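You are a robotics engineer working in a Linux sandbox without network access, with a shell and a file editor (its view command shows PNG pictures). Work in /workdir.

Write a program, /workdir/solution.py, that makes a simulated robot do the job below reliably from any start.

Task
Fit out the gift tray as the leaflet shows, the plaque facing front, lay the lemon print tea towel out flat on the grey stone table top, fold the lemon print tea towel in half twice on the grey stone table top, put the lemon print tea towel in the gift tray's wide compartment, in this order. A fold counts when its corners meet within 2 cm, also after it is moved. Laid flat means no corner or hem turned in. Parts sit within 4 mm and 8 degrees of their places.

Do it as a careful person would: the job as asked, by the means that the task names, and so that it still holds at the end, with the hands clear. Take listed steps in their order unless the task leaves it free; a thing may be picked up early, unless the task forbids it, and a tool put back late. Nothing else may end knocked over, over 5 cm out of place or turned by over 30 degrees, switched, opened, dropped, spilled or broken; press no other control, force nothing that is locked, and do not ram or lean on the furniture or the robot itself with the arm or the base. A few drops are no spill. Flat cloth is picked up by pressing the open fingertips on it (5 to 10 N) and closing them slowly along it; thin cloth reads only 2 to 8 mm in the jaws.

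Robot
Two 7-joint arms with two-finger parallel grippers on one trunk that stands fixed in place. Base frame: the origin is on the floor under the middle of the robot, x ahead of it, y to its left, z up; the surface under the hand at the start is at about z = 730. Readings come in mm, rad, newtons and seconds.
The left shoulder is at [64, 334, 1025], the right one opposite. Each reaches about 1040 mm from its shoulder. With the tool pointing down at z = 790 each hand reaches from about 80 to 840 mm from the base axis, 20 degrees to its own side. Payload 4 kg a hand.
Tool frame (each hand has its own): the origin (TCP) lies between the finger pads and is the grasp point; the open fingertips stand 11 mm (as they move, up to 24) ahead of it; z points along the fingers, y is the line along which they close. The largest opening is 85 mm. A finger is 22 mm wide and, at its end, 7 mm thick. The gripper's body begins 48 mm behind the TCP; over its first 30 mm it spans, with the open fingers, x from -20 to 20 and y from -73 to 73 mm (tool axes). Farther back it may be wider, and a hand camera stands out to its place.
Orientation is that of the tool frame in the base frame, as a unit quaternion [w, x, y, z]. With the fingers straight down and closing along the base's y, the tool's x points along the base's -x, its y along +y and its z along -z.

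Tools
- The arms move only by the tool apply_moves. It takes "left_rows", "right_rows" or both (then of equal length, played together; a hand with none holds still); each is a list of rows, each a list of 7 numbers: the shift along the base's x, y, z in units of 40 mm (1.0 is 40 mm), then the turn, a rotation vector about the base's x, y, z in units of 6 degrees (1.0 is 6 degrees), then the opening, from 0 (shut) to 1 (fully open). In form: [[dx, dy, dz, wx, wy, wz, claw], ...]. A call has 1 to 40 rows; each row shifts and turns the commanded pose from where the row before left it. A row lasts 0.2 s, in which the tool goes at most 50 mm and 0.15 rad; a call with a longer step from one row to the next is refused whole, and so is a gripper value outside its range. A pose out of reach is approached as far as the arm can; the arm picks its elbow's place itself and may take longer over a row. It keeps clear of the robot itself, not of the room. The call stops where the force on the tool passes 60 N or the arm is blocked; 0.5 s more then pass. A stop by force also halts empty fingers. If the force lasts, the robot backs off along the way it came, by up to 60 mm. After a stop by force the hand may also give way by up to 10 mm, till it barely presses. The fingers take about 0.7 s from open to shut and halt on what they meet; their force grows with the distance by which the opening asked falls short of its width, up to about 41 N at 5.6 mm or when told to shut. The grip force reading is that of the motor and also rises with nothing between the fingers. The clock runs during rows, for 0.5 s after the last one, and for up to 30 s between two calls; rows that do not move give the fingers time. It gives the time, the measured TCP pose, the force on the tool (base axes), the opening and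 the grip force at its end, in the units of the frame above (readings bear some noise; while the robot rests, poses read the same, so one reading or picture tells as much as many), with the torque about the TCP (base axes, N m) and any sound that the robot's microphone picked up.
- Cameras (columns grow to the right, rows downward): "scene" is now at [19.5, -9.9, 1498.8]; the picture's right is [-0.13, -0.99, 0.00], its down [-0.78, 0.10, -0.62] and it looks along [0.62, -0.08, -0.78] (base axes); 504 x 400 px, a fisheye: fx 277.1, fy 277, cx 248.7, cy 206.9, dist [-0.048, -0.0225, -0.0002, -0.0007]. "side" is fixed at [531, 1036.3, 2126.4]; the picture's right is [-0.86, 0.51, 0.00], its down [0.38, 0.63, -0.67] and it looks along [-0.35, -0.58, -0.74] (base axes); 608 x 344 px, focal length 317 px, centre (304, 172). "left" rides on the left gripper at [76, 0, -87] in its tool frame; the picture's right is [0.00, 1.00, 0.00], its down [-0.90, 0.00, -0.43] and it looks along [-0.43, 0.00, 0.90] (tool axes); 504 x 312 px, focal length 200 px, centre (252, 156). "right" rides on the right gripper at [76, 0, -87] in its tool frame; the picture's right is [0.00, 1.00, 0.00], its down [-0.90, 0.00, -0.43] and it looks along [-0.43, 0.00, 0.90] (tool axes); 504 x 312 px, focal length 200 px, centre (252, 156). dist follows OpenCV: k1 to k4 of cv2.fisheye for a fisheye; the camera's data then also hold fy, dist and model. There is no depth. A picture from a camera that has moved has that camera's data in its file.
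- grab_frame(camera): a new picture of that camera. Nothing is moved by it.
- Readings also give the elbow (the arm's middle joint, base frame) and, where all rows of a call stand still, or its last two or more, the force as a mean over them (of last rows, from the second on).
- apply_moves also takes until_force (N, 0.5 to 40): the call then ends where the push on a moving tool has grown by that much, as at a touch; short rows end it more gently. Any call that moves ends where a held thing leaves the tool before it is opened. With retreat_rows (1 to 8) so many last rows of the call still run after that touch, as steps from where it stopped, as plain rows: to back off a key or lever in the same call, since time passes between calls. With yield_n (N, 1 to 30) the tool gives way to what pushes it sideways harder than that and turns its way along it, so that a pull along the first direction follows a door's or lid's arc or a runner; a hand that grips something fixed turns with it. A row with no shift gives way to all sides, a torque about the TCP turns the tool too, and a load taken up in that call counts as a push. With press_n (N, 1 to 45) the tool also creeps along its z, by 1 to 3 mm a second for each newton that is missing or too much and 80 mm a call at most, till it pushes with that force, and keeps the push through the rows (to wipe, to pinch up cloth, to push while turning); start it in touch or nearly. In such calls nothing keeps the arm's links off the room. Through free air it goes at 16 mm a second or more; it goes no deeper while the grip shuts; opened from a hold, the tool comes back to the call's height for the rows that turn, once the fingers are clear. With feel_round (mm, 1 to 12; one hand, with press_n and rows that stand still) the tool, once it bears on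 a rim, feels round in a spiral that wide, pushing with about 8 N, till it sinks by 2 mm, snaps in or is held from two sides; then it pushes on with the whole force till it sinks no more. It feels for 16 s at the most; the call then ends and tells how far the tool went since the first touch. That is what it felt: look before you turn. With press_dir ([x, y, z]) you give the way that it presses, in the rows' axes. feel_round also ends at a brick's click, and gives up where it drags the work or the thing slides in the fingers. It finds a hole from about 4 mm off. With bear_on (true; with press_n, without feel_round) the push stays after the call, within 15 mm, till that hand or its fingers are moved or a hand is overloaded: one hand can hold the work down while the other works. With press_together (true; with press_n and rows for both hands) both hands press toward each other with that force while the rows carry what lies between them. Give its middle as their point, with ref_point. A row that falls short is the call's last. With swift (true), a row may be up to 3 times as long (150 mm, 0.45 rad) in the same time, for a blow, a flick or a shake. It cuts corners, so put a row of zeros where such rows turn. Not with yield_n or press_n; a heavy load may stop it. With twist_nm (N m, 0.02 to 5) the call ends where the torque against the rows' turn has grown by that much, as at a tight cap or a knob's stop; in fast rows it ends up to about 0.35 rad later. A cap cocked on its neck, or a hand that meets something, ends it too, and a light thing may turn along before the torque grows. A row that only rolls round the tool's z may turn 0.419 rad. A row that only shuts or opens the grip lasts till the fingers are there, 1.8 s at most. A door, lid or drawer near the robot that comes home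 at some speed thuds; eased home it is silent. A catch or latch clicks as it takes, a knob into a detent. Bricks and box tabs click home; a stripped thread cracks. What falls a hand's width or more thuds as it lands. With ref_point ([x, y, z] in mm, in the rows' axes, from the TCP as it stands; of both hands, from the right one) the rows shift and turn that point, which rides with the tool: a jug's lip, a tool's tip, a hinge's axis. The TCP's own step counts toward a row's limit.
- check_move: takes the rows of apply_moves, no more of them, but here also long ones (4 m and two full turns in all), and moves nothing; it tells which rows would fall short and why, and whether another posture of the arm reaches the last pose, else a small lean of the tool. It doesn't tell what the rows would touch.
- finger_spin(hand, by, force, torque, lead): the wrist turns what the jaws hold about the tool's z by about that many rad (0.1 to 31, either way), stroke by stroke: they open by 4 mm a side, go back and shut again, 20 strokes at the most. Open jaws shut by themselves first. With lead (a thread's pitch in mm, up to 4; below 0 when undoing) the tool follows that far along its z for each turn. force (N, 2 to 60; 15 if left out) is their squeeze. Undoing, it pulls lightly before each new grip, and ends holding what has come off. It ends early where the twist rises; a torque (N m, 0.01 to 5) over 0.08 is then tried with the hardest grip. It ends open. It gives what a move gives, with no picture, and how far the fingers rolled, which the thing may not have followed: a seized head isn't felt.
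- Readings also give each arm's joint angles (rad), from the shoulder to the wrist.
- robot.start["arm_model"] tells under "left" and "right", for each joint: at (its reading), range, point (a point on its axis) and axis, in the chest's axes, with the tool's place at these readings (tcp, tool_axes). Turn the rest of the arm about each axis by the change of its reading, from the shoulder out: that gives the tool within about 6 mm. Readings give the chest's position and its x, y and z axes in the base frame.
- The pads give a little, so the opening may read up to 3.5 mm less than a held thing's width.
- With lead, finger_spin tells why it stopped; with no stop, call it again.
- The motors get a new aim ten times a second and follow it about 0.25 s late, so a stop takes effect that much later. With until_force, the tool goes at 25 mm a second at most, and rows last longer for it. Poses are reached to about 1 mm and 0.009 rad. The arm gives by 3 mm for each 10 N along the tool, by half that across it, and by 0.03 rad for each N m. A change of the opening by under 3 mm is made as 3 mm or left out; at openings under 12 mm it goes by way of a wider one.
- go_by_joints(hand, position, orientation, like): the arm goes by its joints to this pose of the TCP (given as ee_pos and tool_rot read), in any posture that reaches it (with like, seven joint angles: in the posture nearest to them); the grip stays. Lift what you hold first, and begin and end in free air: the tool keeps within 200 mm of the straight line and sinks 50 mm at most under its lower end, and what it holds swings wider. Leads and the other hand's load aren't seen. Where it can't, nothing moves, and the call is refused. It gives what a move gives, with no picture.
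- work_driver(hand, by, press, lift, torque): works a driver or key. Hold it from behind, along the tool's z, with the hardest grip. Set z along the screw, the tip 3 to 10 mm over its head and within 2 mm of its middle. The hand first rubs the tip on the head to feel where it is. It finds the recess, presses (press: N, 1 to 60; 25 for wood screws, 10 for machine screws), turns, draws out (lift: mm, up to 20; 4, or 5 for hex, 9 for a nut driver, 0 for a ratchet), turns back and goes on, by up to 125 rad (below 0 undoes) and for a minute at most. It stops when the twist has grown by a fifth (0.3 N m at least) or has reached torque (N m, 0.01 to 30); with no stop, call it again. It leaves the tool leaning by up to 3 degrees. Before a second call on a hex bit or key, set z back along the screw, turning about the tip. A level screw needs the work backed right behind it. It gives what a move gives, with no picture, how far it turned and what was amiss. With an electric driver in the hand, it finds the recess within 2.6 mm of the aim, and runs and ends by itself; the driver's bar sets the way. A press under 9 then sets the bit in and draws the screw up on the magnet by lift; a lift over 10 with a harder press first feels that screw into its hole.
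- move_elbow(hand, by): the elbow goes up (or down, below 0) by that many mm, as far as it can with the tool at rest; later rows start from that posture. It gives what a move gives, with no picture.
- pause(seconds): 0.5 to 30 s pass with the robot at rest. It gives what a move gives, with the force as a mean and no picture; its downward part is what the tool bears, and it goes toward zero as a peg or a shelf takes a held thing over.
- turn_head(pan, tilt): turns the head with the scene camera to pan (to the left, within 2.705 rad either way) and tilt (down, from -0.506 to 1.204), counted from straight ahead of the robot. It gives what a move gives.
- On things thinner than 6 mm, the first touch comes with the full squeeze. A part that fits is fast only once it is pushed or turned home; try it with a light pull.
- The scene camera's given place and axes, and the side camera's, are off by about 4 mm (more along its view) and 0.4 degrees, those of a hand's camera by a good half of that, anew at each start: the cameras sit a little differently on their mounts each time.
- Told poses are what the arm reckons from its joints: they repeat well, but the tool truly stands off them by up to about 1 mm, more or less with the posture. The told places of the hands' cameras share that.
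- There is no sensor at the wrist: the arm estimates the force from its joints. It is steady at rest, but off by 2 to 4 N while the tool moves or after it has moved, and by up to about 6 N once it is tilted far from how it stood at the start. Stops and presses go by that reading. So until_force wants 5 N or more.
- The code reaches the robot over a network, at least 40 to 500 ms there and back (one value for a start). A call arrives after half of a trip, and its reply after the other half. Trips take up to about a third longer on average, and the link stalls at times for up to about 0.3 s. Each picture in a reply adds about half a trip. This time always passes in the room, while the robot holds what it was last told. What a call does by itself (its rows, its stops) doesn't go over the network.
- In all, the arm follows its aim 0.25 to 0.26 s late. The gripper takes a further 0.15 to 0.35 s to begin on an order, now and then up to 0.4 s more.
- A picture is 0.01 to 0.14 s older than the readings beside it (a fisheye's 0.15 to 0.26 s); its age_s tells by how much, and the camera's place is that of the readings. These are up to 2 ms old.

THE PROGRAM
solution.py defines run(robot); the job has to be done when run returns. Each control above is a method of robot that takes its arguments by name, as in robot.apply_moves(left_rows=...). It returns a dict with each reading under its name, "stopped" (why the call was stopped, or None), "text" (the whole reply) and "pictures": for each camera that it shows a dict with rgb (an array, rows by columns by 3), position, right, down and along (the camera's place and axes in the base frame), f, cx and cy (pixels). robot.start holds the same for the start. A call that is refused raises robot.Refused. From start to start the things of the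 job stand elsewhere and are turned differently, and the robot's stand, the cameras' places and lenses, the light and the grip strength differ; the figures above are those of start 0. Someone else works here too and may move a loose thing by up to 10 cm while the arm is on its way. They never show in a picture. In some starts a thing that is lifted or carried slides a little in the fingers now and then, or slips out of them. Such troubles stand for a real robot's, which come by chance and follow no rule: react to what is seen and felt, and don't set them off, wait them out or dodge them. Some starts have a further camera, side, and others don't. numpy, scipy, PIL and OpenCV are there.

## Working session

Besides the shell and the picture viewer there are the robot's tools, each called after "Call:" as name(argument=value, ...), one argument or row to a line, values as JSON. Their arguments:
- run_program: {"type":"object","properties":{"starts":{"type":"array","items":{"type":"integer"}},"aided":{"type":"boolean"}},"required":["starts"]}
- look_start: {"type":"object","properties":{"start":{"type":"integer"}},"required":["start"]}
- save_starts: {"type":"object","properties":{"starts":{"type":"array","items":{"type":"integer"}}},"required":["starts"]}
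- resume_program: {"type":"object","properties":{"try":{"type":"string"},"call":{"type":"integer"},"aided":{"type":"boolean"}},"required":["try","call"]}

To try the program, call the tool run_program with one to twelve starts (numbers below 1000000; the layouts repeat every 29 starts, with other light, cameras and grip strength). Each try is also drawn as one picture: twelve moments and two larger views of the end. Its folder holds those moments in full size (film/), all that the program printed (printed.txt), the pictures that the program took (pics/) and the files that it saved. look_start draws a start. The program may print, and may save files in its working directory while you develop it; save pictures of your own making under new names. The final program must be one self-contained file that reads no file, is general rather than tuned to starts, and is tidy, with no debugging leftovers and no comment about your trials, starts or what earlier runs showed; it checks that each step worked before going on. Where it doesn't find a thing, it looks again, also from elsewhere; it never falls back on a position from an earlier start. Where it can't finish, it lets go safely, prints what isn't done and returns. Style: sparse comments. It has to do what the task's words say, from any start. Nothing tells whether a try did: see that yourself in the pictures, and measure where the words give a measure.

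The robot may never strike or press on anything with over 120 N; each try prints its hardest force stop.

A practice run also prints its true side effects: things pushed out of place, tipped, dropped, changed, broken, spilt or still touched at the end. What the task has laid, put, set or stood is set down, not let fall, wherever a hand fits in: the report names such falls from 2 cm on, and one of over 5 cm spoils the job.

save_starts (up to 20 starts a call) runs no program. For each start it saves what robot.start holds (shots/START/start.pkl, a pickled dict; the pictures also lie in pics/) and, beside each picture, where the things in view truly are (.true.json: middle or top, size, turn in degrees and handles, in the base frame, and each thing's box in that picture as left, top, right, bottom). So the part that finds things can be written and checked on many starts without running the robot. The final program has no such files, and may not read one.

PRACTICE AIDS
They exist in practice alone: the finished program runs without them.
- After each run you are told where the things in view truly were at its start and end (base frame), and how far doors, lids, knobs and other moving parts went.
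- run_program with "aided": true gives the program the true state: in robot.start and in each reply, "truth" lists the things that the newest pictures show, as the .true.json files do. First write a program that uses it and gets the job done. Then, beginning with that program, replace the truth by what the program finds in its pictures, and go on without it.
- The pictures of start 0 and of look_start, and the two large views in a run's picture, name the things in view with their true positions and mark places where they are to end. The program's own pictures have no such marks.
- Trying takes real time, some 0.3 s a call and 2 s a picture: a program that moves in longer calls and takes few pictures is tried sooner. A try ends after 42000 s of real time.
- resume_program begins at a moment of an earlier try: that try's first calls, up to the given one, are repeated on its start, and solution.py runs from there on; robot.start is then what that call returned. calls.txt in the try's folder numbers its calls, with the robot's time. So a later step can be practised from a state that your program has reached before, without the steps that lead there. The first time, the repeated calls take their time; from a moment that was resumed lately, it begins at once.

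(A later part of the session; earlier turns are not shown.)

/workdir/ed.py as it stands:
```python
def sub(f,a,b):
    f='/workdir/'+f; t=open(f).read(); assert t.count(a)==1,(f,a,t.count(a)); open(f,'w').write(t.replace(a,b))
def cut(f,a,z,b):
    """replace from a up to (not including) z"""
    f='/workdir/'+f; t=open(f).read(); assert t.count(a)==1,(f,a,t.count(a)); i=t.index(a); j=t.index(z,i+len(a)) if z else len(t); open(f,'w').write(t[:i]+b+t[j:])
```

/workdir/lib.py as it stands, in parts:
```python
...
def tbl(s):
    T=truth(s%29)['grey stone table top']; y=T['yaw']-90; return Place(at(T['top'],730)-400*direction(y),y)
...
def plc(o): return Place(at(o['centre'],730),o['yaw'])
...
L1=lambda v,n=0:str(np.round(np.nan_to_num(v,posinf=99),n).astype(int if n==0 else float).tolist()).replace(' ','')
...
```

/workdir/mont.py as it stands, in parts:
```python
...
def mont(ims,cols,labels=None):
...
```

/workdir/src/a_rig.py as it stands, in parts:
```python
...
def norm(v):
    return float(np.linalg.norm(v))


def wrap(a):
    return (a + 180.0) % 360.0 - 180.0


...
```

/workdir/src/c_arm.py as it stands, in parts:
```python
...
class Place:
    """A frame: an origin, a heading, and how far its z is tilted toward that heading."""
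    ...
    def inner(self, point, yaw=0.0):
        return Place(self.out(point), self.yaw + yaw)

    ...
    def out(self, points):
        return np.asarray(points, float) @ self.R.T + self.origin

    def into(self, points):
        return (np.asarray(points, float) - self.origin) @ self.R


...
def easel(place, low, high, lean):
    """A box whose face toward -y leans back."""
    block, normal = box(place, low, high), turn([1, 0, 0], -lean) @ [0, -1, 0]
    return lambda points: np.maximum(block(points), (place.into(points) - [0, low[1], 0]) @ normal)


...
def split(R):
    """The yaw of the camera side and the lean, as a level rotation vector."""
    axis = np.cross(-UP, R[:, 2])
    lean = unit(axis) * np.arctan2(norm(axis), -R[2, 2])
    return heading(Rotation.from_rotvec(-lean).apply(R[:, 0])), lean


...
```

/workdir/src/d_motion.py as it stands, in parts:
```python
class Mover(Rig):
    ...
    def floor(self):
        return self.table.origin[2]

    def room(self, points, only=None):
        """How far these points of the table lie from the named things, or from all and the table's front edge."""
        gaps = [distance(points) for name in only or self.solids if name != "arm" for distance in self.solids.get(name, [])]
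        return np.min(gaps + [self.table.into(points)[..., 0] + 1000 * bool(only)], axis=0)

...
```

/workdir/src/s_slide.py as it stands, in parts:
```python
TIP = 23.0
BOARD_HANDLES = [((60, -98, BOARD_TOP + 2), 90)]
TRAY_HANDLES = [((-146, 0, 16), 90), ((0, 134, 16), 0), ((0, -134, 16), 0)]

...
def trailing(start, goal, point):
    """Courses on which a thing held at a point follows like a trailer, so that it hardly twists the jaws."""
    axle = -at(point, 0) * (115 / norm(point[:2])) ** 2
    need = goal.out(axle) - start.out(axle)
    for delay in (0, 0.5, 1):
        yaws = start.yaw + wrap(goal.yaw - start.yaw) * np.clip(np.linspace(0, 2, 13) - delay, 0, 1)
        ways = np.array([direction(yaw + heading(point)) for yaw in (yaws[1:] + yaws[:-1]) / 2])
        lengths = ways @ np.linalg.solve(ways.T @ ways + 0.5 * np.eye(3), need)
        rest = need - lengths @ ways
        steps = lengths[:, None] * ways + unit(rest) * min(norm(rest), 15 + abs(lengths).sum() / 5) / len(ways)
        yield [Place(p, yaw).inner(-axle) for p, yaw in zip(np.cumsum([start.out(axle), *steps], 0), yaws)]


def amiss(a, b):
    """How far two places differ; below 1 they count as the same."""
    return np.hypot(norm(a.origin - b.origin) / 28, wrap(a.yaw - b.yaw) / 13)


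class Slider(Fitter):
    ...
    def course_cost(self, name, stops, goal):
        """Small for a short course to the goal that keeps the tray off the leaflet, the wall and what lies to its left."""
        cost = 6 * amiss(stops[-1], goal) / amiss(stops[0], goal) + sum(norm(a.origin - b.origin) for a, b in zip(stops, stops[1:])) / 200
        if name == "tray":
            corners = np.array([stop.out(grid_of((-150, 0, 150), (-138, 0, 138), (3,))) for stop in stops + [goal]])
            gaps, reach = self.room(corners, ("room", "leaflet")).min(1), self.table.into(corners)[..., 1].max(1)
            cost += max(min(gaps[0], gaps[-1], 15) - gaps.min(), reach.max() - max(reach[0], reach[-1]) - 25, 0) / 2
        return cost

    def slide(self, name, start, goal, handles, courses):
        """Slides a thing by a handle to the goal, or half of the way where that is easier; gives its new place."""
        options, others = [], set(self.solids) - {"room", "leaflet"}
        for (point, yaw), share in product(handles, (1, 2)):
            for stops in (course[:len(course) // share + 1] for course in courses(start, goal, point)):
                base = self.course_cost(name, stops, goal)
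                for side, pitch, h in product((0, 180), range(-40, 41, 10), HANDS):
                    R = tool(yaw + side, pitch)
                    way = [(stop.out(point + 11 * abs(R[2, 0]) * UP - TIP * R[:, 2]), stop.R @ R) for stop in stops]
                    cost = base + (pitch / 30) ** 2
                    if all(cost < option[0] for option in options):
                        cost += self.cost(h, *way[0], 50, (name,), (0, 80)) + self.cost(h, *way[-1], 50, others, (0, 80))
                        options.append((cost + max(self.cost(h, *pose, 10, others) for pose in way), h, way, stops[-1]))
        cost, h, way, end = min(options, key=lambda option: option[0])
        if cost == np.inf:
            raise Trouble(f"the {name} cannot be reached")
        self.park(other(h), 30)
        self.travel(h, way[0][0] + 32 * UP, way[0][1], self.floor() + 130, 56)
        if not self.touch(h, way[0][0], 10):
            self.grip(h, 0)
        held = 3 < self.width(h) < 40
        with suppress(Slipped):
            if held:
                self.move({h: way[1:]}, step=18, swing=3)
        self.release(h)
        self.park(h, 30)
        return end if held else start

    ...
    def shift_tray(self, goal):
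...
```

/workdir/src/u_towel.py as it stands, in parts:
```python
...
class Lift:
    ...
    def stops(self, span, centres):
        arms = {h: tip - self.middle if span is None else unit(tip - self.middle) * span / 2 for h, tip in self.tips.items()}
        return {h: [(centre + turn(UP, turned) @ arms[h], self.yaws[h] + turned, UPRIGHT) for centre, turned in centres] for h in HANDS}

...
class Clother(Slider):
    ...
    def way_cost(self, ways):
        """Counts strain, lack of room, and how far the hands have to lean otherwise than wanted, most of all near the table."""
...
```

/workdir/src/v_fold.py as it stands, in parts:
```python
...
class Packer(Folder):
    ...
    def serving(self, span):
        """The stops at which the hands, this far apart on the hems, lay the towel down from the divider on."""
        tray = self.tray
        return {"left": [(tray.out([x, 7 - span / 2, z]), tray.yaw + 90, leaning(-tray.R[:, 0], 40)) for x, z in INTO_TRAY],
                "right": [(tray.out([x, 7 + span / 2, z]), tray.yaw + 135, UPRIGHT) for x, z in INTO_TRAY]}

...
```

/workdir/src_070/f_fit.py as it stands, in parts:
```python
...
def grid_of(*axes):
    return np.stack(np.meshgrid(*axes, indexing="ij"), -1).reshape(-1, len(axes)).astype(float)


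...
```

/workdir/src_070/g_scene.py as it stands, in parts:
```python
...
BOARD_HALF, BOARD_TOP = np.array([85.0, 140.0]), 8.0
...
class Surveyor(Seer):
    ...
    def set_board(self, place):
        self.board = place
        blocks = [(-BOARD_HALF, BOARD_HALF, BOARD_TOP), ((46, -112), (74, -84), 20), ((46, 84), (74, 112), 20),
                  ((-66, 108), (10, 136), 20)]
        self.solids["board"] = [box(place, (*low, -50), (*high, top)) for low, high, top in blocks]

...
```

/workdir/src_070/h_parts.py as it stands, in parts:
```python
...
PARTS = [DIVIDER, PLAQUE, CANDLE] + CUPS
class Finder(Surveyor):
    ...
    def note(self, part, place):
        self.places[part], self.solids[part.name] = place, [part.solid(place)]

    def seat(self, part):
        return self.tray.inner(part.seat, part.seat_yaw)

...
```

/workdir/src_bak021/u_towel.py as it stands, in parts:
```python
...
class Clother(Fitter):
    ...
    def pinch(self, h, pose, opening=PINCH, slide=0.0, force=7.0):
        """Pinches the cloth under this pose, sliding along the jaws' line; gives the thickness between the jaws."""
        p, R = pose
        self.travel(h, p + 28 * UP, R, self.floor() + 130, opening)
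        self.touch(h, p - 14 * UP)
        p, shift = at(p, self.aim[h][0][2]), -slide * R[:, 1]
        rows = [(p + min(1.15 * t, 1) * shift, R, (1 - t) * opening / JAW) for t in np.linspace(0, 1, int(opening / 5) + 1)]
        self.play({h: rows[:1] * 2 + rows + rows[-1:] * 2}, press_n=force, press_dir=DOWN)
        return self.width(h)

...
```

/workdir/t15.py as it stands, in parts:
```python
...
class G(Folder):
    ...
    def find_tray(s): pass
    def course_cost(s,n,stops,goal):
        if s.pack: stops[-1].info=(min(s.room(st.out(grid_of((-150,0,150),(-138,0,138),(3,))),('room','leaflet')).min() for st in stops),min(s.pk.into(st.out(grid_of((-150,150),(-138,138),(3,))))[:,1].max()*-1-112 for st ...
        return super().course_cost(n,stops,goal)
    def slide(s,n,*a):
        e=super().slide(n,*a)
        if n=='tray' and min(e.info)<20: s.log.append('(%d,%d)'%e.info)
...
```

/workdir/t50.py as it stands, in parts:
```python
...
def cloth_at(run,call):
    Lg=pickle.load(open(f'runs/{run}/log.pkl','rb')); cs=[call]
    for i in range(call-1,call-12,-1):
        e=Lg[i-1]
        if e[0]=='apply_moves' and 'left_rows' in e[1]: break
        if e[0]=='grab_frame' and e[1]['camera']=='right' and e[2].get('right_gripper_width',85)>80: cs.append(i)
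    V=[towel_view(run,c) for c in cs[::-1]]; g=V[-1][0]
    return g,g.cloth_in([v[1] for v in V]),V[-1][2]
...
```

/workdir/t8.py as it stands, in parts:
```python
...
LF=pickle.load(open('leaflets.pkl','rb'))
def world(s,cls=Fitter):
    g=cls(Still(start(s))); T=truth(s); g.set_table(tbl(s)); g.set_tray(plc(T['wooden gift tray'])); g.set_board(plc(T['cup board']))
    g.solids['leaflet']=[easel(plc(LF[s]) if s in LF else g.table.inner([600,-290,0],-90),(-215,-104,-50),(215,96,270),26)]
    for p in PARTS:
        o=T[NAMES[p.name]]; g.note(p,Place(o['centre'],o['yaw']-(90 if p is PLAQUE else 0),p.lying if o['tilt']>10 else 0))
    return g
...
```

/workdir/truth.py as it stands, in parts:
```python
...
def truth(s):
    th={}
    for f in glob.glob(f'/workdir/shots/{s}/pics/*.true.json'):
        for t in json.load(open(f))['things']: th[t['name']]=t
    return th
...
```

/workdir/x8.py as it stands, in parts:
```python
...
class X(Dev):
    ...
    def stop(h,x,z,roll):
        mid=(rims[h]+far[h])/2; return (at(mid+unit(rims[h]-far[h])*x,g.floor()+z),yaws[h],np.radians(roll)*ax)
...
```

View /workdir/v/b.png

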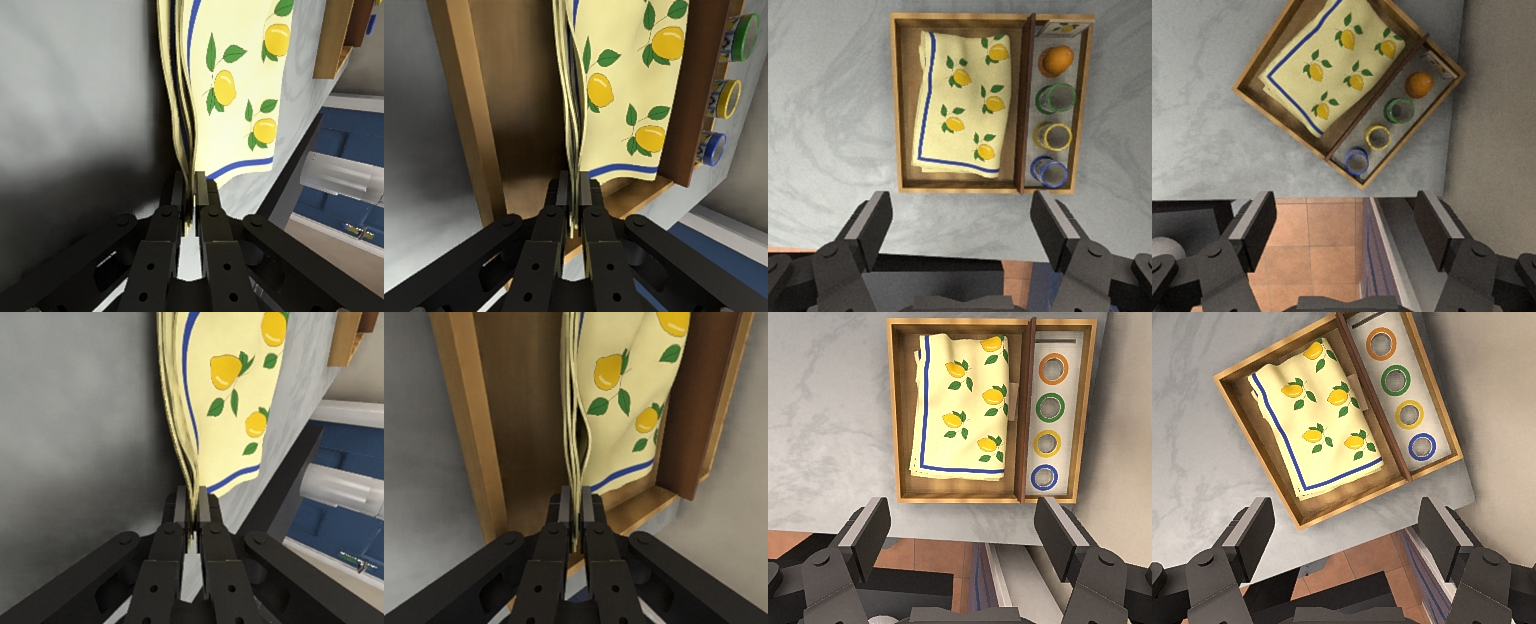

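```bash
cd /workdir && cat t8.py | head -30; cat > t52.py <<'E'
from t8 import *
import time
class S(Packer):
    def park(s,*a): pass
    def travel(s,h,p,R,*a): s.used=(h[0],L1(s.tray.into(p)[:2]))
    def touch(s,*a): return True
    def width(s,h): return 8
    def move(s,*a,**k): pass
    def release(s,h): pass
    def find_tray(s): pass
    def slide(s,*a):
        r=super().slide(*a); s.log.append('%s%s>%d,%d'%(*s.used,norm(r.origin-a[2].origin),wrap(r.yaw-a[2].yaw))); return r
for s in map(int,sys.argv[1:]):
    g=world(s,S); g.leaflet=plc(LF[s]); g.solids["leaflet"]=[easel(g.leaflet,(-215,-104,-50),(215,96,270),26)]; home=g.tray; g.set_board(g.table.inner([625,g.table.into(g.board.origin)[1],0],-90)); g.log=[]
    for p in PARTS: g.note(p,g.seat(p))
    try:
        if g.way_cost(g.serving(175))>0.75: g.shift_tray(Place([470,-420,730],-90)); g.log.append('|'); g.shift_tray(home)
    except Trouble as e: g.log.append(str(e))
    print(s,L1(home.origin[:2]),round(home.yaw),*g.log)
E
time python3 t52.py $(seq 0 28)
```

```text
from lib import *
import time
LF=pickle.load(open('leaflets.pkl','rb'))
def world(s,cls=Fitter):
    g=cls(Still(start(s))); T=truth(s); g.set_table(tbl(s)); g.set_tray(plc(T['wooden gift tray'])); g.set_board(plc(T['cup board']))
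    g.solids['leaflet']=[easel(plc(LF[s]) if s in LF else g.table.inner([600,-290,0],-90),(-215,-104,-50),(215,96,270),26)]
    for p in PARTS:
        o=T[NAMES[p.name]]; g.note(p,Place(o['centre'],o['yaw']-(90 if p is PLAQUE else 0),p.lying if o['tilt']>10 else 0))
    return g
if __name__=='__main__':
  for s in range(29):
    g=world(s); txt=[]; t0=time.time()
    for p in PARTS:
        t=''
        for k in range(4):
            try: c,f=g.plan(p)
            except Trouble: t+='NONE'; break
            t+='%s%.1f@%d%s%s>'%('L' if c.hand=='left' else '',c.cost,PITCHES[c.pitch],'W' if c.across==60 else '','ly' if c.target.place.tilt>1 else ''); g.note(p,c.target.place)
            if f: break
        g.note(p,g.seat(p)); txt.append(t[:-1] if t.count('>')>1 or c.cost>1 or 'NONE' in t else '.')
    print(s,' '.join(txt))
0 [465,-780] 173 r[-146,-4]>0,0 | r[-146,-4]>0,0
1 [509,-490] 166 r[-146,0]>71,-52 r[-146,0]>0,0 | l[-8,-134]>161,104 r[-146,0]>166,104 l[-146,0]>167,104 l[-146,0]>165,104 l[-146,0]>163,104 l[-146,0]>162,104 r[-146,0]>0,0Traceback (most recent call last):
  File "/workdir/t52.py", line 14, in <module>
    g=world(s,S); g.leaflet=plc(LF[s]); g.solids["leaflet"]=[easel(g.leaflet,(-215,-104,-50),(215,96,270),26)]; home=g.tray; g.set_board(g.table.inner([625,g.table.into(g.board.origin)[1],0],-90)); g.log=[]
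                                ~~^^^
KeyError: 2

real	0m2.628s
user	0m2.745s
sys	0m0.062s
```

```bash
cd /workdir && python3 - <<'E'
from ed import *
f='src/s_slide.py'
sub(f,'''        cost = 6 * amiss(stops[-1], goal) / amiss(stops[0], goal) + sum(norm(a.origin - b.origin) for a, b in zip(stops, stops[1:])) / 200
''','''        rest = amiss(stops[-1], goal) / amiss(stops[0], goal)
        cost = 6 * rest + 20 * (rest > 0.9) + sum(norm(a.origin - b.origin) for a, b in zip(stops, stops[1:])) / 200
''')
sub(f,'BOARD_HANDLES = [((60, -98, BOARD_TOP + 2), 90)]','BOARD_HANDLES = [((60, -98, BOARD_TOP + 2), 90, 56)]')
sub(f,'[((-146, 0, 16), 90), ((0, 134, 16), 0), ((0, -134, 16), 0)]','[((-146, 0, 18), 90, 30), ((0, 134, 18), 0, 30), ((0, -134, 18), 0, 30)]')
sub(f,'for (point, yaw), share in','for (point, yaw, opening), share in')
sub(f,'self.floor() + 130, 56)','self.floor() + 130, opening)')
sub('t52.py',' g.leaflet=plc(LF[s]); g.solids["leaflet"]=[easel(g.leaflet,(-215,-104,-50),(215,96,270),26)];','')
sub('t52.py',"    def slide(s,*a):\n        r=super().slide(*a); s.log.append('%s%s>%d,%d'%(*s.used,norm(r.origin-a[2].origin),wrap(r.yaw-a[2].yaw)))","""    def course_cost(s,n,stops,goal):
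        c=np.array([stop.out(grid_of((-150, 0, 150), (-138, 0, 138), (3,))) for stop in stops]); v=s.table.into(c)[...,1].max(1)
        stops[-1].info=(s.room(c,('room',)).min(),s.room(c,('leaflet',)).min(),v.max()-max(v[0],v[-1]),min(s.table.into(q.origin)[0] for q in stops)); return super().course_cost(n,stops,goal)
    def slide(s,*a):
        r=super().slide(*a); s.log.append('%s%s>%d,%d'%(*s.used,norm(r.origin-a[2].origin),wrap(r.yaw-a[2].yaw))+(L1(r.info) if min(r.info[:2])<8 or r.info[2]>25 or r.info[3]<110 else ''))""")
E
python3 t52.py $(seq 0 28) | sed 's/r\[-146,-*[0-9]\]/A/g; s/>0,0//g'
```

```text
0 [465,-780] 173 A | A
1 [509,-490] 166 A>71,-52[0,-5,0,250] A[55,-5,24,215] | A[-8,-11,48,215]
2 [390,-768] -135 A[2,25,0,233] | A[2,25,0,233]
3 [456,-607] -91 A | A
4 [434,-818] -79 A | A
5 [465,-684] -99 A | A
6 [484,-496] -77
7 [403,-730] -7 A | A
8 [508,-489] -85
9 [415,-481] -166 A>57,-38[14,-32,0,223] A[74,-26,5,274] | r[0,134]>63,38[-19,9,6,278] r[-12,134]>40,19[-29,9,1,260] A>7,0[-29,8,5,226]
10 [459,-477] 179 A[15,17,58,248] | A[15,17,58,248]
11 [388,-876] -94 A | A
12 [480,-716] -71 A | A
13 [502,-428] -92
14 [392,-631] -84 A>17,0 | A>1,0
15 [382,-733] -105 A | A
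16 [490,-655] 171 A | A
17 [403,-695] -88 A | A
18 [535,-527] -82
19 [503,-769] -95 A | A
20 [378,-712] -88 A>20,0 | A
21 [433,-463] -12 l[-146,11]>60,39 A | A>67,-39 l[-146,12]
22 [379,-824] -98 A | A
23 [583,-475] -81
24 [415,-796] -90 A | A
25 [530,-739] -81 A | A
26 [392,-834] -88 A | A
27 [490,-525] -90
28 [455,-429] -105
```

```bash
cd /workdir && python3 - <<'E'
from t8 import *
print(sorted(set(range(29))-set(LF)))
for s in (1,9,10,21):
    t=tbl(s); T=truth(s); print(s,L1(t.into(LF[s]['centre'])),round(LF[s]['yaw']-t.yaw),LF[s]['size'],'tray',L1(t.into(T['wooden gift tray']['centre'])),round(T['wooden gift tray']['yaw']-t.yaw),'serve',L1(t.into([470,-420,730])))
ims=[cv2.imread(f'shots/{s}/pics/000_{c}.png')[:312] for s in (1,9) for c in ('scene','right')]
cv2.imwrite('v/b.png',mont(ims,2,['']*4))
E
sed -n '/def set_table/,/def tray_in/p' src/g_scene.py
```

```text
[2, 5, 9, 20, 23, 25, 28]
1 [575,-278,133] -83 [420.0, 193.0, 265.0] tray [250,-415,18] 163 serve [215,-343,0]
    def set_table(self, place):
        """The table stands in a corner of the room; in front of it, the side wall has a door."""
        self.table = place
        self.solids["room"] = [box(place, (-2000, -1500, -800), (2000, -TABLE_HALF, 2000)),
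                               box(place, (-2000, -1500, -800), (-80, 160 - TABLE_HALF, 2000)),
                               box(place, (TABLE_DEEP - 40, -1500, -800), (2000, 2000, 2000))]

    def leaflet_in(self, pics):
        views = [(pic, np.log(np.clip(ndimage.grey_closing(pic["colour"][..., 0], 5), 0.7, 2))) for pic in pics]
        guesses = grid_of(np.arange(420, 721, 20), np.arange(-440, 441, 20), np.arange(-130, -49, 8))
        guess = best_of(contrast(views, self.table, LEAFLET_EDGES, 18), guesses)
        guess, _ = climb(contrast(views, self.table, LEAFLET_EDGES, 14), guess, (8, 8, 3), 1)
        guess, score = climb(contrast(views, self.table, LEAFLET_EDGES, 7), guess, (6, 6, 2), 2)
        return Place(self.table.out(at(guess, 0)), self.table.yaw + guess[2]), score

    def tray_in(self, pic):Traceback (most recent call last):
  File "<stdin>", line 4, in <module>
KeyError: 9
```

View /workdir/v/b.png

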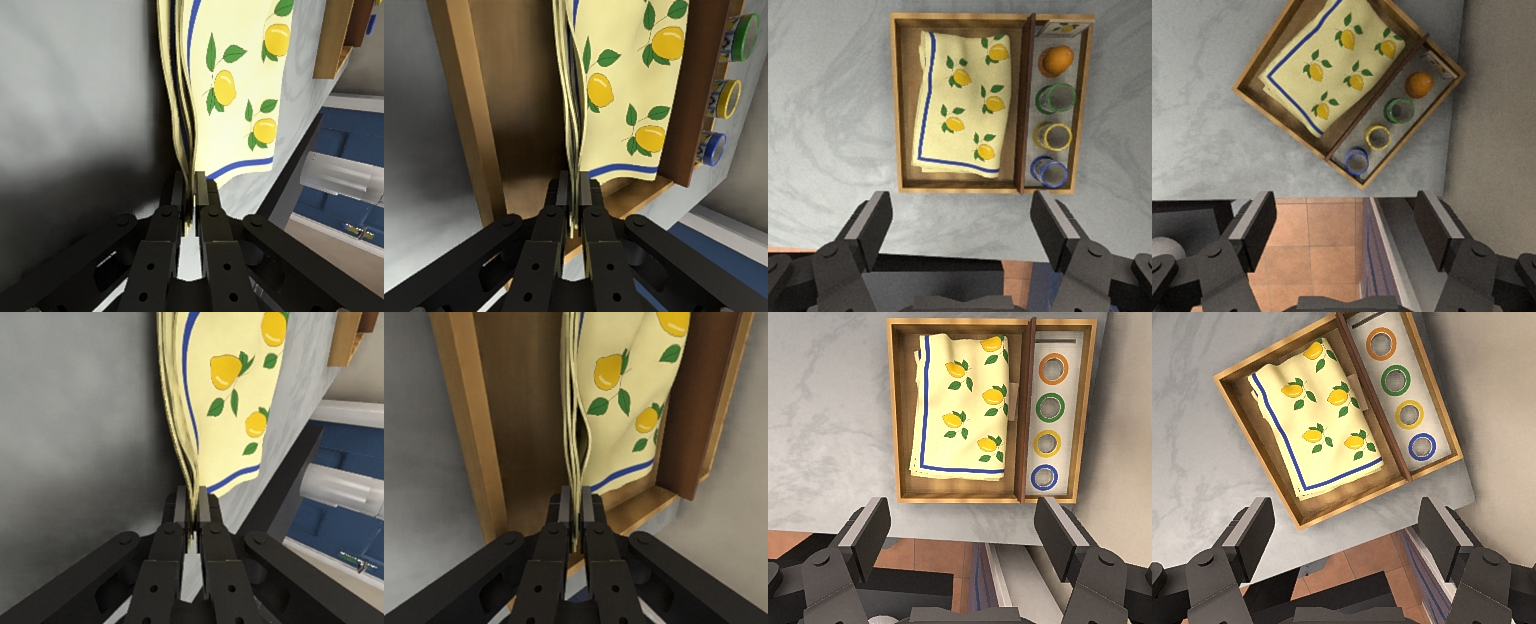

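```bash
cd /workdir && python3 - <<'E'
from ed import *
f='src/s_slide.py'
sub(f,'    for delay in (0, 0.5, 1):','    for bulge, delay in product(((0, 0, 0), (-25, 15, 0), (0, 35, 0), (-35, 45, 0)), (0, 0.5, 1)):')
sub(f,'''        yield [Place(p, yaw).inner(-axle)''','''        steps += np.diff(np.sin(np.linspace(0, np.pi, 13)))[:, None] * bulge
        yield [Place(p, yaw).inner(-axle)''')
import pickle,glob
LF=pickle.load(open('leaflets.pkl','rb'))
for d in sorted(glob.glob('runs/0[2-7]*_start*'))[::-1]:
    s=int(d.split('start')[1].split('_')[0])%29
    if s in LF: continue
    try: Lg=pickle.load(open(d+'/log.pkl','rb'))
    except Exception: continue
    for e in Lg[:60]:
        for o in e[2].get('truth') or []:
            if 'leaflet' in o['name']: LF.setdefault(s,o)
print(sorted(set(range(29))-set(LF))); pickle.dump(LF,open('leaflets.pkl','wb'))
E
python3 t52.py 0 1 2 7 9 10 14 16 21 | sed 's/r\[-146,-*[0-9]\]/A/g; s/>0,0//g'; cat src/h_parts.py
```

```text
[25]
0 [465,-780] 173 A | A
1 [509,-490] 166 A>71,-52[0,-5,0,250] A[55,-5,24,215] | A[-8,-11,48,215]
2 [390,-768] -135 A[2,78,0,233] | A[2,78,0,233]
7 [403,-730] -7 A | A
9 [415,-481] -166 A[14,1,74,223] | r[0,134]>72,38 A
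10 [459,-477] 179 A[15,17,58,248] | r[0,134]>40,45[-10,75,26,261] A[-10,56,3,248]
14 [392,-631] -84 A>17,0 | A>1,0
16 [490,-655] 171 A | A
21 [433,-463] -12 l[-146,11]>60,39 r[0,134] | A>67,-39 l[-146,12]


FITS = "right"
SLIDE, SPIN, FREE = (0, 1), (0, 1, 5), (0, 1, 2, 3, 4, 5)


def ranked(scored):
    return sorted(scored, key=lambda pair: -pair[1])


def lathe(*profile):
    """Pieces (corner points, coloured) of a turned body, from rows of (height, radius, coloured above)."""
    circles = [(np.array([at(r * direction(a), z) for a in range(0, 360, 15)]), shown) for z, r, shown in profile]
    return [(np.vstack([a, b]), shown) for (a, shown), (b, _) in zip(circles, circles[1:])]


def painted(canvas, pic, corner, place, pieces):
    """Draws convex pieces, the nearest last, on a cut-out of a picture that is three times enlarged."""
    canvas, eye = canvas.copy(), place.into(pic["position"])[2]
    uv = (project(pic, place.out([points for points, _ in pieces])) - corner) * 3 + 1
    for k in np.argsort([-abs(points[:, 2].mean() - eye) for points, _ in pieces]):
        cv2.fillConvexPoly(canvas, cv2.convexHull(np.round(16 * uv[k].clip(-3000, 3000)).astype(np.int32)), pieces[k][1], shift=4)
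    return canvas


def plaque_print():
    """Spots on the plaque's face and their colours: a lemon, leaves and a word within a dark border."""
    y, z = grid_of(np.arange(-29, 29.5), np.arange(-16, 29.5)).T
    colours = np.tile([1.0, 0.95, 0.85], (len(y), 1))
    green, yellow = (0.2, 0.45, 0.15), (1.0, 0.85, 0.15)
    for a, b, wide, high, colour in ((-11.5, 7.5, 4, 7, green), (-9.5, 24, 6, 4, green), (9.5, 17, 5, 6, green),
                                     (3.3, 9.5, 7.5, 11.5, yellow), (0, -10, 19, 3, (0.7, 0.68, 0.68))):
        colours[np.hypot((y - a) / wide, (z - b) / high) < 1] = colour
    colours[np.maximum(abs(y), z) == 28] = (0.2, 0.2, 0.4)
    colours = ndimage.gaussian_filter(colours.reshape(59, -1, 3), (0.8, 1.3, 0)).reshape(-1, 3)
    return np.c_[0 * y + 2, y, z], colours - colours.mean(0)


class Part:
    """A thing that goes into the tray. Its frame is at its middle, with z up and a plate's face toward x."""

    enough = 0.77
    patches = [(False, (0, 0, 24)), (False, (0, 0, 10)), (True, (0, 0, 0)), (True, (0, 0, -11))]

    def __init__(self, name, colour, half, pieces, grip, seat, seat_yaw=0, lying=90, sunk=(8, INSERT_TOP)):
        self.name, self.colour, self.half, self.pieces = name, colour, np.array(half, float), pieces
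        self.grip, self.seat, self.seat_yaw, self.lying = grip * UP, at(seat, sunk[0] + half[2]), seat_yaw, lying
        self.round, self.depth = half[0] == half[1], sunk[1] - sunk[0]
        self.corners = grid_of(*[(-1, 1)] * 3) * self.half

    def resting(self, ground, yaw, lying=False):
        return Place(ground + min(self.half[0], 19.3) * UP, yaw, self.lying) if lying else Place(ground + self.half[2] * UP, yaw)

    def lies_flat(self, place):
        return not self.round and abs(place.R[2, 0]) > 0.95

    def solid(self, place):
        if self.round and place.tilt < 10:
            return post(place.origin, self.half[0], self.half[2])
        return box(place, -self.half, self.half)

    def across(self, side):
        return 2 * self.half[0 if side % 180 else 1]

    def likeness(self, pic):
        if self.colour not in pic:
            pic[self.colour] = likeness(pic["colour"], self.colour) * pic["free"]
        return pic[self.colour]

    def judge(self, pic, near, tray):
        """A score, up to 1, for how well the part at a place close to this one explains the picture."""
        uv = project(pic, near.out(self.corners + 10 * np.sign(self.corners)))
        size = pic["free"].shape[::-1]
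        low, high = np.clip(uv.min(0), 0, size).astype(int), np.clip(uv.max(0), 0, size).astype(int)
        if (high - low).min() < 4:
            return lambda place: 0.0
        seen, free = (image[low[1]:high[1], low[0]:high[0]] for image in (self.likeness(pic), pic["free"]))
        blank = np.zeros(3 * np.array(seen.shape), np.float32)
        if self.round:
            blank = painted(blank, pic, low, tray.inner(at(self.seat, INSERT_TOP)), RING) * seen.repeat(3, 0).repeat(3, 1)
        seen = cv2.GaussianBlur(seen - blank[1::3, 1::3], (0, 0), 0.9)

        def score(place):
            drawn = cv2.resize(painted(blank, pic, low, place, self.pieces) - blank, seen.shape[::-1], interpolation=cv2.INTER_AREA)
            in_view = ramp(abs(drawn * free).sum() / (abs(drawn).sum() + 1), -0.6, 0.7)
            drawn = cv2.GaussianBlur(drawn * free, (0, 0), 0.9)
            return in_view * (drawn * seen).sum() / np.sqrt(((drawn ** 2).sum() + 1) * ((seen ** 2).sum() + 1))
        return score


class Plaque(Part):
    enough = 0.64
    patches = [(lying, (2, 3.3, 9.5)) for lying in (False, True)]
    spots, colours = plaque_print()

    def judge(self, pic, near, tray):
        def score(place):
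            eye = unit(place.into(pic["position"]))
            uv = project(pic, place.out(self.spots)).astype(np.float32)[None]
            free = cv2.remap(pic["free"], uv, None, cv2.INTER_NEAREST)[0] > 0
            if eye[0] < 0.2 or free.mean() < 0.6:
                return 0.0
            seen = cv2.remap(pic["colour"], uv, None, cv2.INTER_LINEAR)[0, free]
            return float(unit((seen - seen.mean(0)).ravel()) @ unit(self.colours[free].ravel()))
        return score


RING = lathe((0, RING_RADIUS + 2, 1), (0, 14, 0), (0.1, 14, 0))
CUP = lathe((-26, 13, 1), (-14, 15, 1), (3, 18.5, 0), (19, 19.6, 1), (26, 20.3, 1)) + lathe((26, 17.3, 0), (26, 17.3, 0))
LEMON = lathe((-25, 15, 1), (-13, 16, 1), (-5, 18.7, 1), (3, 19.5, 1), (11, 17.7, 1), (18, 13, 1), (24, 5, 1))
SLAT = [(grid_of((-3, 3), (-133, 133), (-23, 23)), 1)]
DIVIDER = Part("divider", "brown", (3, 133, 23), SLAT, 8, GROOVES, sunk=(TRAY_FLOOR, TRAY_TOP))
PLAQUE = Plaque("plaque", "yellow", (2, 30, 30), [], 18, SLOT, -90, lying=-90)
CANDLE = Part("candle", "orange", (19.5, 19.5, 25), LEMON, 6, RINGS["orange"])
CUPS = [Part(colour + " cup", colour, (20.3, 20.3, 26), CUP, 14, RINGS[colour], lying=79) for colour in ("green", "yellow", "blue")]
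PARTS = [DIVIDER, PLAQUE, CANDLE] + CUPS


class Finder(Surveyor):
    """Finds the parts, standing or lying."""

    def __init__(self, robot):
        super().__init__(robot)
        self.places = {}

    def note(self, part, place):
        self.places[part], self.solids[part.name] = place, [part.solid(place)]

    def seat(self, part):
        return self.tray.inner(part.seat, part.seat_yaw)

    def rest(self, part, p, yaw=0.0, lying=False):
        """Where a part over p would rest."""
        seat = self.seat(part).origin
        if norm(at(p, seat[2]) - seat) < 9 and not lying:
            return Place(at(p, seat[2]), yaw)
        board, tray = (place.into(at(p, 0))[:2] for place in (self.board, self.tray))
        if all(abs(tray) < (142, 130)):
            top = INSERT_TOP if tray[0] > 58 else TRAY_FLOOR
        else:
            top = BOARD_TOP * all(abs(board) < BOARD_HALF + 7 * (not lying))
        return part.resting(at(p, self.floor() + top), yaw, lying)

    def fitted(self, pics, part, place, freedom=None):
        """The place near this one that explains the pictures best, and its score."""
        judges = [part.judge(pic, place, self.tray) for pic in pics]
        freedom = freedom or (SLIDE if part.round and place.tilt < 10 else SPIN)
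        axes = (np.eye(6) * np.repeat([1, 57 / part.half.max()], 3))[list(freedom)]
        misfit = lambda x: -np.mean([judge(place.moved(x @ axes)) for judge in judges])
        start = min(grid_of(*[range(-6, 7, 3)] * 2) @ np.eye(2, len(axes)), key=misfit)
        simplex = start + 2.5 * np.eye(len(axes) + 1, len(axes))
        best = minimize(misfit, start, method="Nelder-Mead", options=dict(initial_simplex=simplex, xatol=0.08, fatol=1, maxfev=60 * len(axes)))
        return place.moved(best.x @ axes), -best.fun

    def guesses(self, pic, part):
        """Places at which the part would give the patches of its colour."""
        on_table = box(self.table, (0, -TABLE_HALF, 0), (640, TABLE_HALF + 20, 99))(on_level(pic, pixels(pic), self.floor() + 25)) < 0
        mask = (part.likeness(pic) > 0.4) & on_table
        if part not in CUPS:
            mask = opened(mask, 1 + (part is CANDLE))
        for blob in blobs(near(mask, 2), 60):
            outline = cv2.convexHull(pixels(pic)[blob & mask].astype(np.float32))[:, 0]
            spot = on_level(pic, outline.mean(0), self.floor() + 25)
            for lying, patch in part.patches:
                spots = on_level(pic, outline, self.rest(part, spot, 0, lying).out(patch)[2])
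                middle, sides, yaw = cv2.minAreaRect(spots[:, :2].astype(np.float32))
                yaws = [yaw + 90 * (sides[0] > sides[1])] if part is DIVIDER else range(0, 360, 360 if part.round and not lying else 20)
                if max(sides) > 0.45 * part.half.max():
                    places = [self.rest(part, middle, yaw, lying) for yaw in yaws]
                    yield [place.moved(np.r_[at(-place.R @ patch, 0), 0, 0, 0]) for place in places]

    def sightings(self, pic, part):
        """Places at which the part may rest, with their scores, the likeliest first. The towel's lemons resemble a lying yellow cup."""
        found = []
        for places in self.guesses(pic, part):
            judge = part.judge(pic, places[0], self.tray)
            found.append(ranked((place, judge(place)) for place in places)[0])
        found = [self.fitted([pic], part, place) for place, _ in ranked(found)[:10]]
        return ranked((place, score - 0.15 * (part is CUPS[1] and place.tilt > 45)) for place, score in found)

    def take_stock(self, pic, parts):
        for part in parts:
            for place, score in self.sightings(pic, part)[:1] if part.round else ():
                if score > part.enough:
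                    self.note(part, place)

    def peer(self, part, place, eye):
        """From two slanting close looks, the place of a part that may lean or lie on something, and its score."""
        facing = part is PLAQUE and place.tilt < 45
        middle = place.yaw + 180 if facing else self.arm[FITS].azimuth(place.origin)
        swings = np.array([70, 50, 90, 30, 110, 10, -20]) / (1 + facing)
        pics = [self.look(FITS, place.origin, 210, middle + side * swings, 52 if facing else 30) for side in (-1, 1)]
        turned = [place.R]
        if part is not PLAQUE:
            turned += [Place(UP, place.yaw + yaw, tilt).R for tilt in range(0, 181, 20) for yaw in range(0, 360, 30 if part.round else 360)]
        found, ray = [], (eye - place.origin) / (eye - place.origin)[2]
        for rise in range(-16, 49, 8):
            places = [Place(place.origin + rise * ray, 0, R=R) for R in turned]
            judges = [part.judge(pic, places[0], self.tray) for pic in pics]
            found += ranked((each, sum(judge(each) for judge in judges)) for each in places)[:2]
        place, score = ranked(self.fitted(pics, part, each, FREE) for each, _ in ranked(found)[:5])[0]
        yaws = [place.yaw, place.yaw + 180, heading(place.R[:, 2]), heading(-place.R[:, 2])]
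        rests = [self.rest(part, place.origin, yaw, place.tilt > 45) for yaw in yaws]
        return ranked([(place, score - 0.03)] + [self.fitted(pics, part, each) for each in rests])[0]

    def suspects(self, part, last):
        """Where the part may be, each with the place it was seen from: near its last place first, then all over the table."""
        if part is PLAQUE:
            yield self.places[part], self.places[part].origin + UP
        u, v, _ = np.clip(self.table.into(last), [170, -380, 0], [380, 420, 0])
        for spot in ((v, u), (330, 200), (60, 200), (-200, 200), (-400, 200), (480, 250), (150, 420), (-150, 420)):
            with suppress(Trouble):
                pic = self.overview(*spot, 80 * ramp(spot[0], -400, 0))
                yield from [(place, pic["position"]) for place, score in self.sightings(pic, part)[:3] if score > 0.68 * part.enough]

    def locate(self, part, last):
        tried = []
        for place, eye in self.suspects(part, last):
            if all(norm(place.origin - spot) > 20 for spot in tried):
                tried.append(place.origin)
                with suppress(Trouble):
                    place, score = self.peer(part, place, eye)
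                    if score > part.enough:
                        return self.note(part, place)
        raise Lost(f"the {part.name} is not to be seen")

    def confirmed(self, pic, part, place, within=9.0):
        """The place of a part as a close picture shows it, None if it isn't about there."""
        found, score = self.fitted([pic], part, place)
        return found if score > 0.77 * part.enough and norm(found.origin - place.origin) < within else None

    def centred(self, pic, place):
        """The standing divider, shifted along its length till it lies between the ends of its top edge."""
        ends = np.array([[0, 1, 0], [0, -1, 0]])
        offsets, clear = falls(pic, -pic["colour"][..., 1], place.out((ends + UP) * DIVIDER.half), ends @ place.R.T, 9)
        return place.inner(offsets @ ends / 2) if clear.all() else place
```

```bash
cd /workdir && python3 - <<'E'
from ed import *
f='src/s_slide.py'
cut(f,'            gaps, reach = self.room(corners','        return cost','''            reach = self.table.into(corners)[..., 1].max(1)
            cost += max(reach.max() - max(reach[0], reach[-1]) - 25, 0) / 8
            for gaps in (self.room(corners, [thing]).min(1) for thing in ("room", "leaflet")):
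                cost += max(min(gaps[0], gaps[-1], 15) - gaps.min(), 0) / 2
''')
E
python3 t52.py 0 1 2 9 10 21 | sed 's/r\[-146,-*[0-9]\]/A/g; s/>0,0//g'; for r in $(ls runs | cut -c1-3 | uniq); do n=$(ls -d runs/${r}_* | wc -l); [ $n -gt 5 ] && echo "$r n=$n $(grep -h -o 'TRAY FAILED.*\|^FAILED the \(plaque\|candle\|divider\|[a-z]* cup\|tray\).*\|Lost: the [a-z ]*' runs/${r}_*/out.txt 2>/dev/null | cut -c1-60 | tr '\n' '|')"; done; cut -c1-170 runs/070_start148/out.txt | head -30
```

```text
0 [465,-780] 173 A | A
1 [509,-490] 166 A>49,-52 r[-15,-134][71,15,37,173] | A[9,15,78,198]
2 [390,-768] -135 A[2,78,0,233] | A[2,78,0,233]
9 [415,-481] -166 A[14,22,84,223] | r[0,134]>72,38 A
10 [459,-477] 179 A[15,17,58,248] | A[15,17,58,248]
21 [433,-463] -12 l[-146,11]>60,39 r[0,134] | A>67,-39 l[-146,12]
006 n=8 
009 n=12 
010 n=12 
011 n=12 
012 n=12 
014 n=12 
015 n=12 
022 n=12 TRAY FAILED the board with the parts is not to be seen|TRAY FAILED the plaque is not in its place|TRAY FAILED the plaque is not to be seen|TRAY FAILED the candle is not in its place|
023 n=12 TRAY FAILED the divider is not in its place|TRAY FAILED the yellow cup is not in its place|
034 n=12 TRAY FAILED the green cup is not to be seen|TRAY FAILED the tray is not to be seen|TRAY FAILED the right hand does not get to [ 359. -693. 1029|TRAY FAILED the blue cup is not to be seen|TRAY FAILED the plaque is not in its place|TRAY FAILED the divider is not in its place|
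035 n=12 TRAY FAILED the plaque is not to be seen|TRAY FAILED the blue cup is not in its place|TRAY FAILED the plaque is not to be seen|
070 n=12 TRAY FAILED the candle is not in its place|TRAY FAILED the plaque is not to be seen|
divider r cost 0.0 0 w6 seat c33
    see [-0.6, 1.2, 0.0]
    down True -0.3 []
    seated True [1.0, 1.0, 0.0] 0
plaque r cost 0.4 0 w4 seat c57
    see [-0.5, -0.5, 0.0]
    down True -0.1 []
    seated True [2.0, -1.0, 0.0] 0
candle r cost 0.1 10 w39 seat c82
    unconfirmed 0.00 [-3.5, -6.0, 0.0] true [-5.0, -58.0, 1.0]
    TROUBLE candle is not where it was c84 [256.0, 385.0, 87.0] 61.1
    peer 0.94 [-0.6, -0.1, 5.0] tilt0/176
    TROUBLE candle cannot be reached c94 [283.0, 220.0, 119.0] 85.3
    peer 0.95 [-0.8, 0.1, 5.3] tilt0/177
    TROUBLE candle cannot be reached c102 [283.0, 221.0, 119.0] 85.3
    peer 0.95 [-0.8, 0.0, 5.7] tilt0/176
    TROUBLE candle cannot be reached c110 [283.0, 222.0, 120.0] 85.3
    peer 0.95 [-0.7, -0.2, 5.4] tilt0/176
    TROUBLE candle cannot be reached c118 [282.0, 222.0, 121.0] 85.3
    peer 0.95 [-0.8, 0.1, 5.1] tilt0/176
    TROUBLE candle cannot be reached c126 [283.0, 222.0, 121.0] 85.3
    peer 0.95 [-0.6, -0.1, 5.0] tilt0/176
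    TROUBLE candle cannot be reached c134 [283.0, 222.0, 122.0] 85.3
    peer 0.95 [-0.7, -0.0, 5.5] tilt0/176
    TROUBLE candle cannot be reached c142 [283.0, 223.0, 122.0] 85.3
    peer 0.95 [-0.8, -0.1, 5.5] tilt0/176
    TROUBLE candle cannot be reached c150 [283.0, 223.0, 122.0] 85.3
    peer 0.95 [-0.6, -0.1, 5.2] tilt0/177
    TROUBLE candle cannot be reached c158 [282.0, 223.0, 123.0] 85.3
TRAY FAILED the candle is not in its place
```

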